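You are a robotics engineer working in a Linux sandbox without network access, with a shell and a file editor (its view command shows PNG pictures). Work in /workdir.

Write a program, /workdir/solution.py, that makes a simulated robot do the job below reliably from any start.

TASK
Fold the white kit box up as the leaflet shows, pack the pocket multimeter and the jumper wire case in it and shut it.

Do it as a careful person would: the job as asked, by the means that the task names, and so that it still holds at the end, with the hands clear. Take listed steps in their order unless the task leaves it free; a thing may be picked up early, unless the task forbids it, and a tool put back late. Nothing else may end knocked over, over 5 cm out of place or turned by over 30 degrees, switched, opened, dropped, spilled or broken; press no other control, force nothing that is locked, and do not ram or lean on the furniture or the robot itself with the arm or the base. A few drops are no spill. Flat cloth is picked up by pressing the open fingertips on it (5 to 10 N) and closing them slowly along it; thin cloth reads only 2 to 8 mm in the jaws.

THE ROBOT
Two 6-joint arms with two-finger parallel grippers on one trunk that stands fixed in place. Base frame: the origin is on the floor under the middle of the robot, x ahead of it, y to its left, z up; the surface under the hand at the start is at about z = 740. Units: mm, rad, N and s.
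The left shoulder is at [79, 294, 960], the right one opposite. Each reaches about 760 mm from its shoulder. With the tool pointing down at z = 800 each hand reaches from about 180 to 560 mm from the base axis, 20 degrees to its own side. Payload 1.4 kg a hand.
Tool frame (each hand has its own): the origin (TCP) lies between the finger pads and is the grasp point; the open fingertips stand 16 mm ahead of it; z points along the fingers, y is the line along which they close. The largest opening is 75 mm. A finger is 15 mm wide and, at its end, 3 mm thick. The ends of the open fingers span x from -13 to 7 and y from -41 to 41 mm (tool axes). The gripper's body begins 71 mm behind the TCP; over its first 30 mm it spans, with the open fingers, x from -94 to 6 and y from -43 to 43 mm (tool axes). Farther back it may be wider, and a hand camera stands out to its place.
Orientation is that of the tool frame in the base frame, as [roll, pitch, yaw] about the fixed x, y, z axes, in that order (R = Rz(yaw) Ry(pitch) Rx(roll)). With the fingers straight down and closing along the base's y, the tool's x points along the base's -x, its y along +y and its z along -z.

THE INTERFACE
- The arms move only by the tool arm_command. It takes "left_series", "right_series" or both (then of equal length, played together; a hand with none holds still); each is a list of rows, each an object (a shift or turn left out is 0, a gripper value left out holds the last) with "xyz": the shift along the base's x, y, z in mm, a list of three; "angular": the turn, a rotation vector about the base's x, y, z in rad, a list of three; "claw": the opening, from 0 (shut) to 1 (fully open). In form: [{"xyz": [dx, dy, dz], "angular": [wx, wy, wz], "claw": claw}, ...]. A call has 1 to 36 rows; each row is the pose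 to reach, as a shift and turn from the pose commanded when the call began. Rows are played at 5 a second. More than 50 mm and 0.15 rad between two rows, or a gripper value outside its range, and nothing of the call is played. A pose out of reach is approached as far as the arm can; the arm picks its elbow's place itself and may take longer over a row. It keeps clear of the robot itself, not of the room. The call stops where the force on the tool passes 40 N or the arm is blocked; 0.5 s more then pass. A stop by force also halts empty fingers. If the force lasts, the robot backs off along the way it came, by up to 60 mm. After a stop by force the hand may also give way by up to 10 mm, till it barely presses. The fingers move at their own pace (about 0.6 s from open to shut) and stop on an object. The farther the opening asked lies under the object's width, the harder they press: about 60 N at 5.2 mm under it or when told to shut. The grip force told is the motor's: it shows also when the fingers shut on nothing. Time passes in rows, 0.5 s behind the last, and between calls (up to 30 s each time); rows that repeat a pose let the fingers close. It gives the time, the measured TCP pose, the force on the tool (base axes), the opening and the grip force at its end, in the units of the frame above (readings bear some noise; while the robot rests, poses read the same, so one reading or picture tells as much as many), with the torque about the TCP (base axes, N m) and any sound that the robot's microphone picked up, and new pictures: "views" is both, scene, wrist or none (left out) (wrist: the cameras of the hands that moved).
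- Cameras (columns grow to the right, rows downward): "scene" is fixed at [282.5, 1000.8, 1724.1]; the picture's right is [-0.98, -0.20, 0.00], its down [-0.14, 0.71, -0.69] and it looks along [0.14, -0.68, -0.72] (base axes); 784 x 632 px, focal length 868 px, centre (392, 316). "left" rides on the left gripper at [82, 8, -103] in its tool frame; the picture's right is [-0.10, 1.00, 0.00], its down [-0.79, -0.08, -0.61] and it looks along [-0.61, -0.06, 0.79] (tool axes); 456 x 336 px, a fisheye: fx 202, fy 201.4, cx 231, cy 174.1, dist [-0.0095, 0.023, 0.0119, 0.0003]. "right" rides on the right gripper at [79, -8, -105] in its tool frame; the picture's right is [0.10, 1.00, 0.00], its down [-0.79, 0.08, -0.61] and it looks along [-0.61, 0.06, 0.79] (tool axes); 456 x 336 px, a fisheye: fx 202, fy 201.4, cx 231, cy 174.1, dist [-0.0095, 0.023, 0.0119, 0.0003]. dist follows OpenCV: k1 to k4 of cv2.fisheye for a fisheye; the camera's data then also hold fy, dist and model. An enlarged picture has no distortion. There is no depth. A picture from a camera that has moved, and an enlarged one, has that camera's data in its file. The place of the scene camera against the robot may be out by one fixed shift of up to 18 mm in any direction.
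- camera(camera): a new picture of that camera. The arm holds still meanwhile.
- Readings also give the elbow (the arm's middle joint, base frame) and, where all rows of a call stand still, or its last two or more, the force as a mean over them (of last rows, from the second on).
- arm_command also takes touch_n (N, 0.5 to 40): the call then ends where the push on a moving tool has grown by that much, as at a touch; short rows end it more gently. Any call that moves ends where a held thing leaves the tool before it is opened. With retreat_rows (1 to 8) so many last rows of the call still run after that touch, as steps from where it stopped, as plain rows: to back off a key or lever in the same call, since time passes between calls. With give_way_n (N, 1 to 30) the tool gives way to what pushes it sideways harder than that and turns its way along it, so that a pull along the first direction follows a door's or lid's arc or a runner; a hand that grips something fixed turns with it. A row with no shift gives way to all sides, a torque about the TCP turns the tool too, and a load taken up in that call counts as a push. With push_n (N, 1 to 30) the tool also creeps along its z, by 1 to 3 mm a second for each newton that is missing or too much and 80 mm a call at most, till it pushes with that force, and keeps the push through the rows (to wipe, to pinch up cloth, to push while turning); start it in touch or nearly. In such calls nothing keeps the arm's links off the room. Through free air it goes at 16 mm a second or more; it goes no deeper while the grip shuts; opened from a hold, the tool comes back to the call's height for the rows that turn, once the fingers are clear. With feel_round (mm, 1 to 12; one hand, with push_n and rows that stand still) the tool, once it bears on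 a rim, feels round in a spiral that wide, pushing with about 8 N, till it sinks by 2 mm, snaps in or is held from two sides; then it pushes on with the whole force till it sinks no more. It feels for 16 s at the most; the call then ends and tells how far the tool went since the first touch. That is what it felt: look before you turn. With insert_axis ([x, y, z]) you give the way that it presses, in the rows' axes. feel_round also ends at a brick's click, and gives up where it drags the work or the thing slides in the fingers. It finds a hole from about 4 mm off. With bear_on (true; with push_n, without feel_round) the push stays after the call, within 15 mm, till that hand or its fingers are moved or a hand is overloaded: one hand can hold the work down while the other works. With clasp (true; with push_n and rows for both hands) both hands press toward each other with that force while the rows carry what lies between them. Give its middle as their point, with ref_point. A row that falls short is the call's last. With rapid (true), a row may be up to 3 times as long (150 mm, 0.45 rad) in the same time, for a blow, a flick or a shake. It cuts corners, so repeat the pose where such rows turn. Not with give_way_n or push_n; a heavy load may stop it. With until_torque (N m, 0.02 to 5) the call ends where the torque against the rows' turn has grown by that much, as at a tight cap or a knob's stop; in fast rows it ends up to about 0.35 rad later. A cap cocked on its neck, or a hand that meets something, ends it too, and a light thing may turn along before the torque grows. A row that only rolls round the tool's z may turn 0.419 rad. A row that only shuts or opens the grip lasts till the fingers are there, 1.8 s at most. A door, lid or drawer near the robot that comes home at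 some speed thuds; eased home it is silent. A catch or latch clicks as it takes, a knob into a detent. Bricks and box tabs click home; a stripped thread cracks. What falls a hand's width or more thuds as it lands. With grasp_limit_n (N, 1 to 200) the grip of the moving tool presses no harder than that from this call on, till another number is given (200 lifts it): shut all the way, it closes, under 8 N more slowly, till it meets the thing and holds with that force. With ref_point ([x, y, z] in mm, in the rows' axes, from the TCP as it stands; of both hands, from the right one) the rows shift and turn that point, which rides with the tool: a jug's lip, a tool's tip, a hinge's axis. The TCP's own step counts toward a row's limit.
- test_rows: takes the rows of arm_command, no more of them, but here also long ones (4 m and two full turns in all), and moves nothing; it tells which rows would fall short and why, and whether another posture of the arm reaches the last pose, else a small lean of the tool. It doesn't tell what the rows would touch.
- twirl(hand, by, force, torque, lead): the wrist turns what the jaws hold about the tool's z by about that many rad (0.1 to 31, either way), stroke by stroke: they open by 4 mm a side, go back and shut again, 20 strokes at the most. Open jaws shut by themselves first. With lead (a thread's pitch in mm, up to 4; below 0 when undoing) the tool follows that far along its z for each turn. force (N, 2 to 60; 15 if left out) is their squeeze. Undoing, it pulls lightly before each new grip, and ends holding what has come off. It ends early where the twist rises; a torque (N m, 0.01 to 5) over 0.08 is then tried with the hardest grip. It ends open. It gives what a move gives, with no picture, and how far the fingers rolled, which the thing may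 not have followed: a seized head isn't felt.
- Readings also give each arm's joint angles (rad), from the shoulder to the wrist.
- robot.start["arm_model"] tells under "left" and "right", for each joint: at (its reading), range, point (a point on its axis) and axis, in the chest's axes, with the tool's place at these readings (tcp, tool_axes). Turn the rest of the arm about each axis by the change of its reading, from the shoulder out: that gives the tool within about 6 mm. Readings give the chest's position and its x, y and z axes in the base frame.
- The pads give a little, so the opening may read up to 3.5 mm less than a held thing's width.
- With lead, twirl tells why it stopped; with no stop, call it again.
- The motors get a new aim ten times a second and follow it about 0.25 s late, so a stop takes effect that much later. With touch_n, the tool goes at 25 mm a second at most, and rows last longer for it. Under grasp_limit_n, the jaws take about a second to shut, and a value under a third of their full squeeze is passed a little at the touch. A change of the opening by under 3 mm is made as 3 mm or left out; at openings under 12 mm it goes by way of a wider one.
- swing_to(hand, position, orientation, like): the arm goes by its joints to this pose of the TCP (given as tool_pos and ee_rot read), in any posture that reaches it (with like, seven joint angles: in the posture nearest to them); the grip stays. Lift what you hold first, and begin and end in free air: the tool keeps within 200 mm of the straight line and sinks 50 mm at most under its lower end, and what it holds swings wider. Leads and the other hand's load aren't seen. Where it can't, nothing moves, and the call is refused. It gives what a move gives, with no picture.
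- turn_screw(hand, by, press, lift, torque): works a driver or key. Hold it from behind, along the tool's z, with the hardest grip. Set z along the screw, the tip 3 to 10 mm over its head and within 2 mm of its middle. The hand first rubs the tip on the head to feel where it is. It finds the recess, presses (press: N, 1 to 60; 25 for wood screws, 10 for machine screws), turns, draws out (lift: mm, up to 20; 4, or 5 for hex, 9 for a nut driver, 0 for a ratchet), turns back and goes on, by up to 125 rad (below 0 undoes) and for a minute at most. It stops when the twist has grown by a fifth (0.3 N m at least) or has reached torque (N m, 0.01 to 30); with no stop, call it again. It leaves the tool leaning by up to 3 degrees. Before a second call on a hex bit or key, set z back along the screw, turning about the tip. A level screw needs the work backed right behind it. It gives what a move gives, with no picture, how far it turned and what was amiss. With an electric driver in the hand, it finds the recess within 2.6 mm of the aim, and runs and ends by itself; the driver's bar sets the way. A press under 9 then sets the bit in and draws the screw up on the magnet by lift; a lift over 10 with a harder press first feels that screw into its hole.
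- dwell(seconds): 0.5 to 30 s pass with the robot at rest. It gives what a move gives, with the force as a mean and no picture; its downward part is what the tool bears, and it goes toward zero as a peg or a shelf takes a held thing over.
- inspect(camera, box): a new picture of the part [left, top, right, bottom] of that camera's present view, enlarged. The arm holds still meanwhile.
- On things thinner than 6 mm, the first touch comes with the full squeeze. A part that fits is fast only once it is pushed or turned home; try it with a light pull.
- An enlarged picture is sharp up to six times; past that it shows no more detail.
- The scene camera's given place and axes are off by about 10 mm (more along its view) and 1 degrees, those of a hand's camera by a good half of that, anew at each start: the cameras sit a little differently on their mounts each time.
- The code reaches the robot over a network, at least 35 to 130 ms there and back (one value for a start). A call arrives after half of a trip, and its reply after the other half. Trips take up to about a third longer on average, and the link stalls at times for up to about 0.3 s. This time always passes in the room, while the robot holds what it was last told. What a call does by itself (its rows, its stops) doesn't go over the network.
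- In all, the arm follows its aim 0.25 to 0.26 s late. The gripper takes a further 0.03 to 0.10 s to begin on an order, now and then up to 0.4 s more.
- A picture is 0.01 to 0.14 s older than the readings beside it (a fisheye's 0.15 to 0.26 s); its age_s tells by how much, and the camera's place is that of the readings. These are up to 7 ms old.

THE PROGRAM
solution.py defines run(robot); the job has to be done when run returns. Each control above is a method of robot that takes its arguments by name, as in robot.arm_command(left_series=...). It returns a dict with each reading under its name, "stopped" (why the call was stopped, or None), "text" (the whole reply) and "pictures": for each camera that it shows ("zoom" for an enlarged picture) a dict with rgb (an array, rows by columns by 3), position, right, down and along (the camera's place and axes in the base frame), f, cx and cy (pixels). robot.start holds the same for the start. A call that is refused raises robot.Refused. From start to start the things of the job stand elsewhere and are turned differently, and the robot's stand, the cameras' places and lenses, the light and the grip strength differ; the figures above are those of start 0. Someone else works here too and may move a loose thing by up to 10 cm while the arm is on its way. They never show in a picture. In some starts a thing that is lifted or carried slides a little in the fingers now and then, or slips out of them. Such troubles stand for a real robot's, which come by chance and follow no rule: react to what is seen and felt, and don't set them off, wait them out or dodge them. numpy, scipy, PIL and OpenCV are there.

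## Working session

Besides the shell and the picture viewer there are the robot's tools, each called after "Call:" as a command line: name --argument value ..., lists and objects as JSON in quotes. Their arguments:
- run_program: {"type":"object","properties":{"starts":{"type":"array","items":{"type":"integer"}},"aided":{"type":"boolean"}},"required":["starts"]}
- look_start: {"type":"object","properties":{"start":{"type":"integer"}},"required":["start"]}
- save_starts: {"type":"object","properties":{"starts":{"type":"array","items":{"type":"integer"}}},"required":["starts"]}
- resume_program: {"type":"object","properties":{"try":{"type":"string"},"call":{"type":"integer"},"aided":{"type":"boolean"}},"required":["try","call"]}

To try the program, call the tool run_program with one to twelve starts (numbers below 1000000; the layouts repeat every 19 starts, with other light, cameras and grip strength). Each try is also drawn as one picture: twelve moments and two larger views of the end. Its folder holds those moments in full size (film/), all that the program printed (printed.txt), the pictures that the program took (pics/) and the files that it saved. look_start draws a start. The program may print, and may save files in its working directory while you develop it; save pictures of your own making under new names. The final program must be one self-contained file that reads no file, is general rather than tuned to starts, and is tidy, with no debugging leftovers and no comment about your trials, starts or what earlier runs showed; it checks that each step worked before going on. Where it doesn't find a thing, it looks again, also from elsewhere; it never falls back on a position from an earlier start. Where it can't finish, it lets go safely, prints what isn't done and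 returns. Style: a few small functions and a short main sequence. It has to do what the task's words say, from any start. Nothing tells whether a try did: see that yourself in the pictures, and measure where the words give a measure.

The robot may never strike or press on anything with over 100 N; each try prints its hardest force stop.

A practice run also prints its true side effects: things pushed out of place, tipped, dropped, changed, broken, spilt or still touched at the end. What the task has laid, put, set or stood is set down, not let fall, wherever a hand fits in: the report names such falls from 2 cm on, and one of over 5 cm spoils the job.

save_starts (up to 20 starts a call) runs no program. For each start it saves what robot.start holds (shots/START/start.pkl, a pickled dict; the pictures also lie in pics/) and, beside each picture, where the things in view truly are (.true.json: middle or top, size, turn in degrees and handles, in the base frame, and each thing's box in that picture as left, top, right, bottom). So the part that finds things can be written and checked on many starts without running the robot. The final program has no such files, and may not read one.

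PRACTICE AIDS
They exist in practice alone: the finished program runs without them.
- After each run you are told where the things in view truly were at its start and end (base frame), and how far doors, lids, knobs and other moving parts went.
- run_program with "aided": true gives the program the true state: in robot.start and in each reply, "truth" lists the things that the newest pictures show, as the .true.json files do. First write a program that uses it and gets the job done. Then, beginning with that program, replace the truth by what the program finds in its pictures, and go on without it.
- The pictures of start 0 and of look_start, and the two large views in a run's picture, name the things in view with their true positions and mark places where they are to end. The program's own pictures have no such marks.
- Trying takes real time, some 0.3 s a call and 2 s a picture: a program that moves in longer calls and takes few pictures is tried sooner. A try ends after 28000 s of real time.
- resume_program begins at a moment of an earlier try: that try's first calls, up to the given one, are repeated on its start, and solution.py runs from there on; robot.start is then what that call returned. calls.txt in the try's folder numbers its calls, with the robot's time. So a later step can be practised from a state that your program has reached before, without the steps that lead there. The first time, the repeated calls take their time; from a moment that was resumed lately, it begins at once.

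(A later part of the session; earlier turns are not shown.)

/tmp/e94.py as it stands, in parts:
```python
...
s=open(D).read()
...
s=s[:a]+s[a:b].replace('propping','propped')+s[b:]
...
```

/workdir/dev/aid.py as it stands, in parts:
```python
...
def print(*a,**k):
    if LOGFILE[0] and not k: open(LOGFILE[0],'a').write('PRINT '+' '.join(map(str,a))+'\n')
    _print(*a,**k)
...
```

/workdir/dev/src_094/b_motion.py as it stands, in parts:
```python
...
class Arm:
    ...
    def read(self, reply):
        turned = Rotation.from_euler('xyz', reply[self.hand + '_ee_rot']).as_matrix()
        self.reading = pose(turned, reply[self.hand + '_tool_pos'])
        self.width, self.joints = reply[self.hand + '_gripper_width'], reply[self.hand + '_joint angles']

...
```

```bash
cd /workdir; cat > dev/steps.py <<'EOF'
import sys,glob,re,collections
for run in sys.argv[1:]:
    for d in sorted(glob.glob(f'/workdir/runs/{run}_start*'),key=lambda s:int(s.split('start')[1])):
        L=open(d+'/log.txt').read().split('\n'); c=collections.Counter()
        for l in L:
            m=re.match(r'\[[\d.]+\] #\d+ ([a-z_ ]+?)(?: \d+/\d+s\d+)* +>',l)
            if m: c[m[1]]+=1
        print(d[-11:],{k:v for k,v in c.items() if v>1},'stops',sum(l.startswith('STOP') for l in L),'nips',sum('plan raise the' in l for l in L),'presses',sum('] press r' in l for l in L),[l[22:70] for l in L if l.startswith('PRINT Try')][:3])
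EOF
python dev/steps.py 094; grep -h "^STOP" runs/094_start*/log.txt | sed -E 's/STOP [0-9.]+ //; s/row [0-9]+ //' | cut -c1-60 | sort | uniq -c | sort -rn | head
```

```text
094_start38 {'carried': 2, 'bend right lid wing': 6} stops 3 nips 5 presses 1 []
094_start39 {'carried': 2, 'bend right lid wing': 3, 'bend left lid wing': 2} stops 2 nips 8 presses 1 []
094_start40 {'carried': 2, 'lock_front front wall': 4, 'bend right lid wing': 4, 'bend left lid wing': 6} stops 2 nips 6 presses 19 []
094_start41 {'bend left side': 2, 'carried': 3, 'bend right lid wing': 3, 'bend left lid wing': 2} stops 3 nips 8 presses 1 []
094_start42 {'carried': 4, 'bend right lid wing': 4} stops 5 nips 8 presses 1 []
094_start43 {'bend left lid wing': 2} stops 4 nips 8 presses 1 []
094_start44 {'bend left lid wing': 3} stops 4 nips 8 presses 1 []
094_start45 {'fold_ear left front ear': 2, 'bend right lid wing': 5, 'bend left lid wing': 2, 'pack jumper wire case': 5} stops 2 nips 8 presses 1 [' the jumper wire case is not where it was.', ' the jumper wire case is not where it was.', ' the jumper wire case is not where it was.']
094_start48 {'carried': 2, 'bend right lid wing': 2, 'bend left lid wing': 3} stops 4 nips 8 presses 1 []
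094_start52 {'carried': 3, 'lock_front front wall': 4, 'bend right lid wing': 5, 'bend left lid wing': 2} stops 4 nips 8 presses 21 []
094_start54 {'carried': 2, 'bend right lid wing': 6} stops 3 nips 5 presses 1 []
094_start55 {'carried': 2, 'fold_ear right front ear': 3, 'bend right lid wing': 3, 'bend left lid wing': 4} stops 2 nips 8 presses 1 [' no room to fold the right front ear.', ' no room to fold the right front ear.']
     15 (left hand): the arm was blocked (hand on something outsid [
      8 (right hand): the arm was blocked (hand on something outsi [
      4 (left hand): the force on the tool passed its limit at 40 []
      2 (right hand): the force on the tool passed its limit at 40 [
      2 (right hand): the force on the tool passed its limit at 4 []
      2 (left hand): the arm was blocked; the commanded pose is no [
      2 (left hand): the arm was blocked (hand on something outsi []
      1 (right hand): the arm was blocked; the commanded pose is n [
      1  ['; short by 7.0 mm and 0.017 rad)'] 5/5 q [ 50  37 116  20
      1  ['; short by 4.0 mm and 0.017 rad)'] 4/4 q [ 20  14 155  22
```

```bash
cd /workdir; for r in 39 43 48; do grep -B2 -A2 "STOP.*force" runs/094_start$r/log.txt | cut -c1-220; done; grep -n -B3 -A6 "PRINT Try" runs/094_start45/log.txt | cut -c1-200 | head -60
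```

```text
 [309.3] rocked r [-136.9 -5.7 15.5][-76.2 -5.7 -2. ] e[ 2. 1. -5.8][-0.6 -0.5 0.2] w63.1 F[-7 0 25] t[ 0 0 -1 0 0 0] | d-4,1,-0.2 ls=27
 [322.6]  closed r [-143.9 -6. -5.3][-78.3 -6.6 -2.3] e[-0.8 0.2 -4.8][ 0.2 0.7 -0.5] w65.7 F[-5 1 23] t[0 0 0 0 0 0] 
STOP 332.9 row 16 (right hand): the force on the tool passed its limit at 4 [] 16/25 q [ 54  71  60  60  74 -44] dq [ -2   9   0 -12   3  -5] gap 84 F [ 1  1 -1]
 [335.3] rocked r [-142.3 -7.6 25.8][-90.6 -8.7 4.4] e[-0.8 -0.7 -1.4][-0.2 0.1 -0. ] w55.9 F[-1 -1 0] t | d-3,1,-0.1 ls=15
 [347.6]  closed r [-141.5 -6. -4.8][-80.6 -6. -1.6] e[-0.9 0.5 -4.2][ 0.1 0.4 -0. ] w61.0 F[-6 2 20] t[0 0 0 0 0 0] 
 plan raise the left side right 0 0 -1 17.8 stand
 look 20 139/170s1 377,56,-1.3 rs=87 rfe=-12 rbe=-12 | d-2,-1,0.0 
STOP 284.1 row 1 (right hand): the force on the tool passed its limit at 40 [] 1/6 q [ 66  58  86  37  89 -27] dq [ 0  8  4 -6 -3  0] gap 76 F [0 1 0]
 [286.4]  closed r [-149.1 -7.7 -1.8][-77.5 -7.8 1.4] e[ 0.3 -0.5 -0.2][ 0.1 -0.1 -0.1] w71.7 F[ 0 -1 0] t 
 [286.4] rocked r [-149.1 -7.7 -1.8][-77.5 -7.8 1.4] e[ 0.3 -0.5 -0.2][ 0.1 -0.1 -0.1] w71.7 F[ 0 -1 0] t | d-2,-1,0.0 
 [372.8] rocked l [-93.6 -34. -1.3][-132.8 -33.9 17. ] e[-5.6 -0.3 -8.7][-0.5 1.5 0.2] w43.3 F[-6 -2 20] t[ 0 -1 0 0 0 0] | d8,3,0.9 ls=36
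 [386.0]  closed l [-80. -34.4 -2.2][-139.3 -34.2 -5.2] e[ 0.5 -0.8 -4.7][-0. 0.5 -0.2] w59.4 F[-4 1 21] t[0 0 0 0 0 0] 
STOP 396.5 row 16 (left hand): the force on the tool passed its limit at 40 [] 16/25 q [ 48  60  78  47  77 -41] dq [ -2   7   0 -14   6  -5] gap 79 F [ 1 -1  0]
 [399.0] rocked l [-97.9 -32.6 6.2][-137. -33.1 23.3] e[ 0.3 -0. 0.2][ 0.2 -0.1 -0.3] w42.7 F[0 0 0] t | d10,3,1.2 ls=19
 plan bend the left side left 0 0 1 20.9 stand
203-[1533.6] #61 pack pocket multimeter 169/182s1 169/182s1 > 384,61,0.5 | d-2,-1,0.1 rbe=87 lbe=88
204- plan carry the jumper wire case @342,65,-179 -1 0 0 0 12.3 pocket multimeter
205- item jumper wire case [ 561. -140.   11.] 0.57
206:PRINT Trying again, as the jumper wire case is not where it was.
207- plan look z[-0.0,0.5,-0.87]x[0.01,-0.87,-0.5] 25.0 strain
208- plan look z[0.28,0.41,-0.87]x[-0.49,-0.71,-0.5] 25.0 strain
209- item jumper wire case [ 558. -140.   11.] 0.61
210-[1554.1] #64 pack jumper wire case 168/182s1 168/182s0 > 384,62,0.6 | d-2,-1,-0.1 lbe=88
211- plan carry the jumper wire case @342,65,-179 -1 0 0 0 8.1 pocket multimeter
212- item jumper wire case [ 561. -137.   11.] 0.57
213:PRINT Trying again, as the jumper wire case is not where it was.
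214- plan look z[-0.01,0.5,-0.87]x[0.01,-0.87,-0.5] 25.0 strain
215- plan look z[0.28,0.41,-0.87]x[-0.49,-0.72,-0.5] 25.0 strain
216- item jumper wire case [ 558. -140.   11.] 0.61
217-[1574.9] #67 pack jumper wire case 171/184s0 171/184s0 > 383,62,0.7 | d-1,-2,-0.1 
218- plan carry the jumper wire case @341,65,-179 -1 0 0 0 8.1 pocket multimeter
219- item jumper wire case [ 561. -137.   11.] 0.58
220:PRINT Trying again, as the jumper wire case is not where it was.
221- plan look z[-0.01,0.5,-0.87]x[0.01,-0.87,-0.5] 25.0 strain
222- plan look z[0.28,0.41,-0.87]x[-0.49,-0.71,-0.5] 25.0 strain
223- item jumper wire case [ 558. -140.   11.] 0.62
224-[1595.6] #70 pack jumper wire case 170/182s1 167/181s0 > 383,61,0.6 | d-2,-1,-0.1 
225- plan carry the jumper wire case @341,65,-179 -1 0 0 0 8.1 pocket multimeter
226- item jumper wire case [ 561. -137.   11.] 0.58
227:PRINT Trying again, as the jumper wire case is not where it was.
228- plan look z[-0.01,0.5,-0.87]x[0.01,-0.87,-0.5] 25.0 strain
229- plan look z[0.28,0.41,-0.87]x[-0.49,-0.72,-0.5] 25.0 strain
230- item jumper wire case [ 558. -140.   12.] 0.61
231-[1616.3] #73 pack jumper wire case 169/184s1 170/183s0 > 384,62,0.7 | d-2,-1,-0.2 
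232- plan carry the jumper wire case @341,65,-179 -1 0 0 -6 12.5 pocket multimeter
233- item jumper wire case [ 561. -137.   10.] 0.58
```

```bash
cd /workdir; sed -n '/plan roll the wall over/,/plan fold the left back ear/p' runs/094_start40/log.txt | cut -c1-190 | awk 'NR<34 || /plan|lock_front|look|squeezed|propped|TEXT/' | head -100
```

```text
 plan roll the wall over right 0 -24 1 6.0 joints
 look 30 158/187s2 384,58,-1.1 rs=87 ls=89 rfe=87 lfe=88 rbe=-14 lbe=-13 fw=45 wt=12 iw=12 | d-3,2,-0.0 wt=2 iw=23
 [654.9] over r [ -2.7 -53. 31.8][ -2.7 -101.2 32. ] e[-2.5 -0.4 -5.6][-0.3 0.5 0.1] w48.2 F[0 1 5] t | d-3,2,-0.0 fw=87 wt=15 iw=116
 [661.3] squeezed r [ -5.1 -72.3 13.5][ -5.1 -80.5 13.5] e[-4.9 2.6 4.1][0.3 0.8 0.1] w8.2 F[-1 1 20] t | d-3,2,-0.0 rfe=90 fw=91 wt=58 iw=121
 plan prop the inner wall 45 9.1 arm
 look 31 40/42s2 383,60,-1.5 rs=87 ls=89 rfe=87 lfe=88 rbe=-14 lbe=-13 fw=91 wt=60 iw=120 | d-2,0,0.3 rfe=90
 [673.5] propped l [ -6.2 -59.7 -1.5][ -3.5 -66.8 8.6] e[-4.6 4.4 -7.4][1.4 1. 0.6] w12.6 F[-1 6 23] t | d-2,-0,0.4 rfe=90
 plan press the wall home 0 0 0 -55 25.0 strain
 look 32 103/113s2 384,59,-1.6 rs=89 ls=91 rfe=87 lfe=88 rbe=-14 lbe=-13 fw=91 wt=60 iw=120 | d-3,-0,0.4 ls=89 wt=53
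 [684.9] push l [ -6.8 -60.1 -1. ][ -4. -67. 9.1] e[-4.3 4.1 -6.9][0.9 1.1 0.6] w12.6 F[ 0 4 22] t | d-3,-0,0.4 ls=89 wt=53
 [692.6] press r [ -8.9 -73.5 42.6][ -8.9 -73.5 42.6] e[ -4.9 -5.8 -10.3][-1.9 0.9 0.1] w0.0 F[-1 0 25] t[0 0 0 0 0 0] | d-3,-0,0.4 ls=88 wt=72 iw=101
 [694.2] push l [ -6.4 -59.8 -0.9][ -3. -68.3 11.8] e[-3.6 3.6 -5.6][0.7 0.9 0.6] w15.7 F[ 0 5 21] t | d-3,-0,0.4 ls=88 wt=72 iw=101
 [695.7] push l [ -6.3 -58.6 -1. ][ -2.2 -69.1 14.9] e[-3.1 3.9 -4.2][-0. 0.9 0.3] w19.5 F[-1 5 21] t | d-3,-1,0.4 ls=88 wt=72 iw=102
 [697.0] push l [ -6.1 -59. -0.9][ -3. -66.9 10.7] e[-3.4 4.7 -6.1][0.6 1.1 0.5] w14.4 F[ 0 6 21] t | d-3,-1,0.4 ls=88 wt=72 iw=102
 [698.6] push l [ -6.5 -57.1 -1.2][ -1.2 -70.1 18.9] e[-2.7 4.3 -2.5][-0.5 1. 0.3] w24.5 F[ 0 5 21] t | d-3,-1,0.3 ls=88 wt=72 iw=102
 [700.1] push l [ -5.7 -58. -0.8][ -2.8 -65.1 9.8] e[-3.2 6.1 -6.5][0.6 1.5 0.9] w13.1 F[-1 6 21] t | d-3,-1,0.4 ls=88 wt=72 iw=102
 [705.6] seated l [ -5.6 -60.4 -1.1][ -2.8 -67.7 9.4] e[-3. 3.5 -6.7][1.4 1. 0.4] w13.1 F[-1 4 21] t | d-3,-1,0.5 ls=88 wt=72 iw=102
 [707.1] push l [ -5.4 -58.9 -1.1][ -1.4 -69.5 14.4] e[-2.3 3.4 -4.4][0.9 0.8 0.3] w19.2 F[ 0 4 20] t | d-3,-1,0.4 ls=88 wt=71 iw=102
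 [708.6] push l [ -5.3 -59. -1.1][ -2.5 -66.3 9.3] e[-2.8 4.9 -6.8][1.5 1. 0.6] w13.0 F[-1 4 20] t | d-3,-1,0.4 ls=88 wt=71 iw=102
 [712.0] push l [ -5.8 -59.3 -1. ][ -2.3 -68.3 12.1] e[-3. 3.8 -5.3][1.1 0.9 0.5] w16.3 F[ 0 5 21] t | d-3,-1,0.3 ls=88 wt=66 iw=106
 [719.2] press r [-10.2 -74.2 40.2][-10.2 -74.2 40.2] e[ -6.1 -6.4 -12.8][-2. 1.3 0.2] w0.0 F[-1 -1 27] t[0 0 0 0 0 0] | d-3,-1,0.4 ls=88 wt=72 iw=100
 [720.6] push l [ -5.8 -59.3 -1.2][ -2.3 -68.5 12.1] e[-3. 3.7 -5.4][1.1 0.9 0.5] w16.5 F[ 1 4 20] t | d-3,-1,0.4 ls=88 wt=72 iw=100
 [722.1] push l [ -5. -58.5 -0.9][ -0.6 -69.7 15.5] e[-1.7 3.5 -3.7][0.9 0.9 0.6] w20.3 F[ 0 4 21] t | d-3,-1,0.4 ls=88 wt=72 iw=100
 [723.7] push l [ -5.5 -58.7 -1.4][ -2.1 -67.1 10.9] e[-2.7 4.7 -6.2][0.9 1.2 0.8] w15.2 F[ 0 5 20] t | d-3,-1,0.4 ls=88 wt=72 iw=100
 [725.0] push l [ -5.1 -57.4 -1.2][ 0.1 -70.4 18.5] e[-1.3 3.9 -2.6][0. 1.2 0.4] w24.2 F[-1 5 20] t | d-3,-1,0.3 ls=88 wt=72 iw=100
 [726.6] push l [ -5.2 -57.7 -1. ][ -2.2 -64.8 9.5] e[-2.6 6.3 -6.7][1. 1.4 1. ] w13.0 F[ 1 4 20] t | d-3,-2,0.3 ls=88 wt=72 iw=100
 [732.2] seated l [ -9.1 -61.3 -0.6][ -6.2 -68.5 9.8] e[-6.5 2.7 -6.3][1.1 1.4 0.3] w13.0 F[-3 4 19] t | d-3,-2,0.4 ls=88 wt=72 iw=100
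 [733.8] push l [ -9.1 -59.6 -0.7][ -5. -69.9 14.7] e[-5.8 2.9 -4.1][0.3 1.3 0. ] w19.0 F[-2 5 21] t | d-3,-2,0.4 ls=88 wt=72 iw=100
 [735.3] push l [ -8.8 -60.3 -0.8][ -6. -67.3 9.5] e[-6.1 3.8 -6.7][0.6 1.6 0.3] w12.8 F[-2 5 21] t | d-3,-2,0.4 ls=88 wt=72 iw=100
 [738.9] push l [ -9.2 -60.1 -0.9][ -5.1 -70.4 14.6] e[-5.8 2.5 -4.3][ 0.1 1.5 -0.2] w19.0 F[ 0 5 22] t | d-3,-2,0.4 ls=88 wt=67 iw=107
 [746.0] press r [-10.6 -78. 41.3][-10.6 -78. 41.3] e[ -6.5 -7.5 -11.7][-1.5 1.2 0.1] w0.0 F[ 1 0 27] t[ 0 -1 1 0 0 0] | d-3,-2,0.4 ls=88 wt=71 iw=103
 [747.3] push l [ -9.2 -60.2 -1.1][ -5.1 -70.6 14.5] e[-5.8 2.4 -4.4][ 0.1 1.5 -0.2] w19.2 F[ 0 4 20] t | d-3,-2,0.5 ls=88 wt=71 iw=103
 [748.7] push l [ -9.8 -60.1 -1.4][ -5.4 -70.9 15. ] e[-6.3 2.2 -4.4][-0. 1.4 -0. ] w20.2 F[-1 4 21] t | d-3,-2,0.4 ls=88 wt=71 iw=103
 plan look z[0.01,0.26,-0.97]x[-0.03,-0.97,-0.26] 25.0 strain
[855.1] #33 lock_front front wall 171/184s2 174/186s1 > fw=51 wt=51 iw=55 382,52,-1.0 | d-2,-3,0.0 wt=44 iw=70
 plan roll the wall over right 0 -24 1 7.3 joints
 plan hold the box z[-0.01,-0.71,-0.71]x[-1.0,0.02,-0.0] 25.0 strain
 look 34 133/142s2 381,49,-1.4 rs=89 ls=90 rfe=87 lfe=88 rbe=-14 lbe=-13 fw=52 wt=54 iw=60 | d-0,1,0.3 wt=44 iw=70
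 [886.2] squeezed r [ -9.3 -74.2 10.5][ -9.3 -82.4 10.5] e[-8.7 0.8 1.1][-0. 2. 0.1] w8.2 F[ 0 3 20] t | d-0,1,0.5 rfe=90 fw=90 wt=62 iw=117
 plan prop the inner wall 45 9.6 arm
 look 35 42/43s1 382,50,-1.3 rs=89 ls=90 rfe=87 lfe=88 rbe=-14 lbe=-13 fw=91 wt=60 iw=120 | d-1,-1,0.3 rfe=90 iw=117
 [898.5] propped l [ -7.6 -59.3 -1.7][ -4.8 -66.4 8.6] e[-5.8 4.8 -7.4][1.5 1.3 0.3] w12.8 F[-1 4 22] t | d-1,-1,0.4 rfe=90
 plan press the wall home 0 0 0 -55 25.0 strain
 look 36 105/114s1 383,49,-1.2 rs=90 ls=91 rfe=87 lfe=88 rbe=-14 lbe=-13 fw=91 wt=60 iw=120 | d-2,0,0.4 ls=88 iw=111
 plan look z[0.01,0.26,-0.97]x[-0.02,-0.97,-0.26] 25.0 strain
[1081.3] #37 lock_front front wall 181/191s2 181/193s1 > 383,41,-0.7 | d-2,-3,0.0 wt=45 iw=70
 plan roll the wall over right -45 0 1 5.4 joints
 plan hold the box z[-0.01,-0.71,-0.71]x[-1.0,0.01,-0.0] 25.0 strain
 look 38 156/189s2 382,39,-1.2 rs=89 ls=90 rfe=87 lfe=88 rbe=-14 lbe=-12 fw=51 wt=52 iw=58 | d-1,-0,0.4 wt=45 iw=70
 [1109.6] squeezed r [ 36.9 -71.4 4.3][ 36.9 -79.9 4.3] e[-1.6 3.5 -5.2][-0.2 0. 0.5] w8.5 F[ 1 3 16] t | d1,2,1.6 rfe=90 fw=90 wt=63 iw=116
 plan prop the inner wall 52 11.8 arm
 look 39 117/133s2 383,39,-0.2 rs=89 ls=89 rfe=87 lfe=88 rbe=-14 lbe=-12 fw=94 wt=60 iw=120 | d-0,2,0.6 rfe=90 fw=90 wt=64 iw=116
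 [1122.0] propped l [-51.4 -55.4 -2.1][-47.6 -65.7 5. ] e[-2.9 4.7 -7. ][1.7 0.4 0.2] w13.1 F[ 0 4 20] t | d-0,2,0.7 rfe=90 fw=90 wt=64 iw=116
 plan press the wall home 45 -45 15 55 20.9 arm
 look 40 111/118s5 383,34,2.8 rs=90 ls=89 rfe=86 lfe=88 rbe=-14 lbe=-12 fw=88 wt=61 iw=120 | d-3,-2,0.7 rfe=90 iw=102
 plan look z[-0.01,0.26,-0.97]x[0.05,-0.96,-0.26] 25.0 strain
[1313.6] #41 lock_front front wall 229/246s2 233/246s1 > 381,28,3.8 | d-2,-3,0.1 wt=50 iw=69
 plan move the box left side left 0 0 1 25.0 strain
 look 42 126/133s2 380,25,3.7 rs=89 ls=89 rfe=85 lfe=88 rbe=-14 lbe=-12 fw=51 wt=55 iw=60 | d-1,-1,0.2 wt=50 iw=69
 plan look z[-0.01,-0.26,-0.97]x[0.03,0.97,-0.26] 25.0 strain
 plan roll the wall over right 0 -24 1 7.2 joints
 plan hold the box z[-0.03,-0.71,-0.71]x[-1.0,0.04,0.0] 24.9 strain
 look 44 121/129s2 380,47,-2.0 rs=88 ls=89 rfe=85 lfe=89 rbe=-14 lbe=-12 fw=51 wt=57 iw=60 | d-0,-1,0.1 wt=50 iw=69
 [1372.9] squeezed r [-12. -75. 8.7][-11.9 -83.6 8.7] e[-11.3 -0.1 -0.7][-0.2 2.1 0.1] w8.6 F[-1 2 18] t | d-0,-1,0.2 rfe=90 fw=90 wt=68 iw=112
 plan prop the inner wall 45 10.2 arm
 look 45 43/44s1 380,48,-2.0 rs=88 ls=89 rfe=85 lfe=89 rbe=-14 lbe=-12 fw=92 wt=60 iw=120 | d-1,-2,0.1 rfe=90 wt=68 iw=112
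 [1385.3] propped l [ -6.2 -62.3 -1.9][ -3.6 -69.2 8.3] e[-4.6 2. -7.8][0.9 0.7 0.3] w12.6 F[ 0 4 22] t | d-1,-2,0.2 rfe=90 wt=69 iw=111
 plan press the wall home 0 0 0 -55 25.0 strain
 look 46 110/116s1 382,46,-2.0 rs=90 ls=91 rfe=85 lfe=89 rbe=-14 lbe=-12 fw=92 wt=60 iw=120 | d-3,-0,0.3 ls=88 rfe=90 wt=72 iw=106
TEXT heard: click, click
 plan look z[0.01,0.26,-0.97]x[-0.03,-0.97,-0.26] 25.0 strain
[1416.5] #47 lock_front front wall 149/160s1 148/160s0 > fw=89 wt=80 iw=99 382,48,-1.7 | d-2,-2,-0.1 rfe=90 wt=84 iw=95
 plan fold the left back ear left -27.0 90.0 -1 20 150 18.7 strain
```

```bash
cd /workdir; for r in 38 39 41 42 43 44 45 48 52 54 55; do echo == $r; sed -n '/plan roll the wall over/,/plan fold the left back ear/p' runs/094_start$r/log.txt | grep -E "plan (roll|prop|press)|squeezed|propped|\] press r|lock_front" | head -7 | cut -c1-200 | sed -E 's/ t(\[[^]]*\])? *\|/ |/'; done | cut -c1-175
```

```text
== 38
 plan roll the wall over right 0 -24 1 4.5 joints
 [713.5] squeezed r [ -2.3 -73.8 20.1][ -2.2 -82. 20.1] e[-2.2 1.2 10.6][-0.1 0.2 0.3] w8.2 F[-3 0 23] | d1,1,0.7 fw=91 wt=58 iw=121
 plan prop the inner wall 45 7.4 arm
 [725.4] propped l [-10.9 -63.5 -2.2][ -8.1 -70.6 8. ] e[-9. 0.7 -8. ][ 1.1 1.4 -0.2] w12.8 F[ 0 1 18] | d2,1,1.0 
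 plan press the wall home 0 0 0 -55 25.0 strain
 [744.0] press r [ -7.7 -73.6 42.8][ -7.7 -73.6 42.8] e[ -3.7 -6. -10.2][-1.5 1. -0.1] w0.0 F[-1 -1 25] | d1,1,0.6 wt=70 iw=107
[772.5] #37 lock_front front wall 133/137s1 131/137s0 > rs=89 ls=90 fw=89 wt=80 iw=99 383,61,-0.6 | d2,1,0.1 
== 39
 plan roll the wall over right -45 0 1 4.9 arm
 [638.2] squeezed r [ 37.3 -74.8 6.4][ 37.3 -83.2 6.4] e[-1.2 0.3 -3.1][-0.6 -0. 0.1] w8.4 F[ 3 2 17] | d-4,-1,0.3 fw=91 wt=58 iw=122
 plan prop the inner wall 10 13.2 arm
 [650.0] propped l [-51.6 -62.3 -2.1][-51.5 -69.9 8.1] e[-1.6 1.2 -7.9][1.5 0.1 0.5] w12.7 F[-1 1 19] | d-2,-0,0.1 
 plan press the wall home 0 0 0 -55 25.0 strain
 [668.2] press r [ -7.8 -72.7 44.6][ -7.8 -72.7 44.6] e[-3.9 -5.1 -8.4][-1.4 0.6 0.1] w0.0 F[ 1 0 25] | d-3,-0,-0.1 fw=90 wt=70 iw=108
[684.8] #33 lock_front front wall 157/166s1 158/167s0 > fw=89 wt=80 iw=99 376,56,2.8 | d-2,-1,-0.3 
== 41
 plan roll the wall over right -45 0 1 9.6 joints
 [747.9] squeezed r [ 38. -74. 6.3][ 38. -82.3 6.4] e[-0.7 1.1 -3.1][-0.4 -0.4 0.1] w8.3 F[ 5 4 15] | d-1,1,0.2 fw=91 wt=57 iw=122
 plan prop the inner wall 10 13.2 arm
 [759.1] propped l [-51. -62.7 -1.4][-51.1 -70.3 8.9] e[-1.1 0.9 -7.1][ 1.2 -0.5 -0. ] w12.8 F[ 0 2 20] | d1,-1,0.3 
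 plan press the wall home 0 0 0 -55 25.0 strain
 [775.3] press r [ -8.9 -74. 43.8][ -8.9 -74. 43.8] e[-4.9 -6.3 -9.2][-1.8 0.8 0. ] w0.0 F[ 0 0 25] | d1,-1,-0.1 wt=85 iw=95
[789.2] #39 lock_front front wall 96/98s0 95/98s0 > fw=89 wt=80 iw=99 379,60,-0.9 | d-0,-1,-0.0 wt=84 iw=95
== 42
 plan roll the wall over right -45 0 1 8.9 joints
 [607.1] squeezed r [ 38.7 -74.1 11.7][ 38.8 -82.5 11.7] e[0.1 0.9 2.2][-0.3 -0.5 0.4] w8.4 F[ 2 3 18] | d0,-1,0.1 fw=91 wt=58 iw=122
 plan prop the inner wall 10 13.2 arm
 [618.3] propped l [-50.8 -64.4 -1.5][-50.9 -71.9 8.8] e[-1. -0.8 -7.2][ 1.3 -0.6 0.1] w12.7 F[ 2 2 18] | d1,-2,0.2 
 plan press the wall home 0 0 0 -55 22.3 arm
 [634.7] press r [-10.4 -73.7 44.1][-10.4 -73.7 44.1] e[-6.4 -6.1 -8.9][-1.3 1. 0.4] w0.0 F[ 0 1 25] | d1,-2,-0.3 wt=70 iw=109
[649.6] #29 lock_front front wall 92/94s1 92/95s1 > fw=88 wt=80 iw=99 374,57,-2.0 | d0,-3,-0.0 
== 43
plan roll the wall over right 0 -24 1 -0.8 joints
 [655.0] squeezed r [ -4. -73. 18.][ -4. -81.2 18. ] e[-3.9 1.9 8.5][0.3 0.5 0.5] w8.2 F[-2 0 22] | d-2,-2,-0.0 fw=91 wt=58 iw=122
plan prop the inner wall 45 2.2 arm
 [666.7] propped l [ -9.2 -61.5 -2.4][ -6.5 -68.5 7.7] e[-7.4 2.7 -8.3][ 1. 1.1 -0.2] w12.6 F[ 0 2 20] | d-0,-2,0.5 
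 plan press the wall home 0 0 0 -55 25.0 strain
 [685.0] press r [ -9.6 -74.3 42.4][ -9.6 -74.3 42.4] e[ -5.7 -6.8 -10.5][-1.3 0.7 0. ] w0.0 F[-1 1 23] | d-1,-3,0.4 ls=89 wt=70 iw=104
[714.3] #33 lock_front front wall 127/147s1 127/147s0 > rs=89 fw=88 wt=80 iw=99 382,59,-0.8 | d-2,-3,-0.2 
== 44
 plan roll the wall over right -45 0 1 4.0 joints
 [683.8] squeezed r [ 39.6 -73.5 10.6][ 39.5 -81.8 10.6] e[0.9 1.5 1.1][-0.1 -0.5 -0.3] w8.3 F[ 1 2 17] | d6,1,0.3 fw=91 wt=57 iw=122
 plan prop the inner wall 10 13.2 arm
 [694.7] propped l [-52.5 -63.6 -3.2][-52.6 -71.1 6.8] e[-2.5 -0. -9. ][ 1.6 -0.2 -0.2] w12.5 F[ 0 0 17] | d5,0,0.3 fw=91 wt=58
 plan press the wall home 0 0 0 -55 25.0 strain
 [710.3] press r [ -8.9 -73.5 42.3][ -8.9 -73.5 42.3] e[ -4.8 -5.8 -10.7][-1.6 1.2 0.2] w0.0 F[ 0 0 24] | d5,1,0.3 fw=90 wt=69 iw=109
[727.6] #37 lock_front front wall 143/160s1 143/160s0 > fw=89 wt=80 iw=99 381,61,-2.5 | d4,0,0.1 wt=83 iw=96
== 45
 plan roll the wall over right 45 -12 1 9.3 joints
 [662.8] squeezed r [-46.9 -74.1 15.9][-46.9 -82.2 15.9] e[-1.9 0.9 6.4][ 0. 0.1 -0.1] w8.1 F[-3 0 21] | d-2,0,-0.2 fw=91 wt=57 iw=122
 plan prop the inner wall 45 12.4 arm
 [675.2] propped l [ -7.8 -62.5 -0.8][ -5.1 -69.5 9.4] e[-6.1 1.8 -6.7][ 0.9 1.2 -0. ] w12.6 F[-2 3 21] | d-2,1,0.4 
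 plan press the wall home 0 0 0 -55 25.0 strain
 [691.9] press r [ -9. -72.2 43.6][ -9. -72.2 43.6] e[-5. -4.6 -9.4][-1.7 1. 0.2] w0.0 F[-1 0 25] | d-3,-1,0.2 wt=70 iw=109
[719.2] #31 lock_front front wall 132/146s1 130/145s0 > rs=89 fw=90 wt=80 iw=99 385,58,-1.4 | d-3,-1,-0.2 wt=83 iw=96
== 48
plan roll the wall over right 45 -24 1 2.3 arm
 [731.8] squeezed r [-52.1 -73.6 16. ][-52.1 -81.7 16. ] e[-6.9 1.5 6.5][-0.2 0.9 0.2] w8.1 F[-6 -3 23] | d8,2,0.2 fw=91 wt=58 iw=121
 plan prop the inner wall 3 7.8 right side
 [743.7] propped l [ -7.5 -60.2 -3. ][ -7.4 -69.6 6. ] e[-2.4 1. -8.3][1.4 0.3 0.1] w13.0 F[-2 2 20] | d9,2,0.2 ls=88 wt=59
 plan press the wall home 0 0 0 -55 20.9 arm
 [760.4] press r [ -9.4 -71.9 41.6][ -9.4 -71.9 41.6] e[ -5.3 -4.5 -11.4][-0.8 1.4 -0.3] w0.0 F[ 0 2 24] | d9,1,0.4 ls=88 fw=90 wt=70 iw=109
[777.5] #37 lock_front front wall 150/160s2 149/160s1 > rs=89 fw=89 wt=80 iw=99 377,58,7.0 | d7,-1,0.0 rfe=90
== 52
 plan roll the wall over right -45 0 1 7.8 arm
 [662.5] squeezed r [ 38.1 -74.2 8.8][ 38.1 -82.6 8.8] e[-0.4 0.8 -0.7][-0.5 -0.1 -0.1] w8.4 F[-2 -1 16] | d1,1,0.2 lfe=90 fw=91 wt=58 iw=122
 plan prop the inner wall 10 12.4 stand
 [673.9] propped l [-54.7 -63. -3. ][-54.7 -70.6 7.2] e[-4.7 0.5 -8.7][1.5 0.1 0.1] w12.7 F[ 2 0 17] | d1,0,0.4 lfe=90
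 plan press the wall home 0 0 0 -55 25.0 strain
 [689.6] press r [ -7.1 -73. 42.9][ -7.1 -73. 42.9] e[ -3.2 -5.4 -10. ][-1.3 0.6 -0.2] w0.0 F[ 1 1 24] | d1,1,0.3 lfe=90 fw=90 wt=70 iw=106
 [712.0] press r [ -8. -73. 42.3][ -8. -73. 42.3] e[ -4.1 -5.4 -10.6][-1.4 0.7 0.1] w0.0 F[ 0 1 27] | d1,1,0.3 lfe=90 fw=90 wt=70 iw=107
== 54
plan roll the wall over right -45 0 1 1.9 joints
 [665.1] squeezed r [ 38.8 -74.1 8.7][ 38.8 -82.1 8.8] e[ 0.3 1.1 -0.8][-0.4 -0.1 -0. ] w8.0 F[ 2 2 15] | d4,-2,-0.3 fw=91 wt=58 iw=121
 plan prop the inner wall 10 12.8 arm
 [676.3] propped l [-53.8 -63.6 -1.1][-53.8 -70.9 8.9] e[-3.8 0.1 -7. ][ 1.2 -0.3 -0.1] w12.4 F[-1 0 19] | d4,-1,-0.2 
 plan press the wall home 0 0 0 -55 24.2 arm
 [692.6] press r [ -9. -73. 43.7][ -9. -73. 43.7] e[-5.1 -5.3 -9.2][-1.5 0.8 0.2] w0.0 F[ 0 1 24] | d4,-1,-0.3 fw=90 wt=70 iw=109
[709.1] #33 lock_front front wall 143/152s1 143/152s0 > fw=89 wt=80 iw=99 382,53,-1.5 | d3,-2,-0.4 
== 55
plan roll the wall over right 45 -24 1 1.8 joints
 [665.4] squeezed r [-46.5 -74. 29.6][-46.4 -82.6 29.6] e[-1.5 0.9 20.1][-0.3 -0.3 0. ] w8.6 F[-4 -3 27] | d10,2,0.5 rs=87 rfe=90 fw=91 wt=47 iw=125
 plan prop the inner wall 9 12.1 arm
 [676.2] propped l [ -8.7 -64.1 -1.4][ -8.8 -71.4 8.6] e[-3.7 -0.4 -7.3][ 1.2 -0.2 -0.4] w12.4 F[ 0 2 19] | d10,1,0.5 rs=88 rfe=90 wt=57
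 plan press the wall home 0 0 0 -55 25.0 strain
 [693.2] press r [ -8.7 -72.5 43.9][ -8.7 -72.5 43.9] e[-4.6 -5. -9.1][-1.2 1.2 -0. ] w0.0 F[ 0 2 24] | d10,-1,0.5 rs=88 ls=88 rfe=90 wt=70 iw=108
[721.1] #35 lock_front front wall 131/147s2 130/147s1 > rs=89 rfe=83 fw=89 wt=80 iw=99 372,59,0.8 | d9,2,0.1 rfe=90
```

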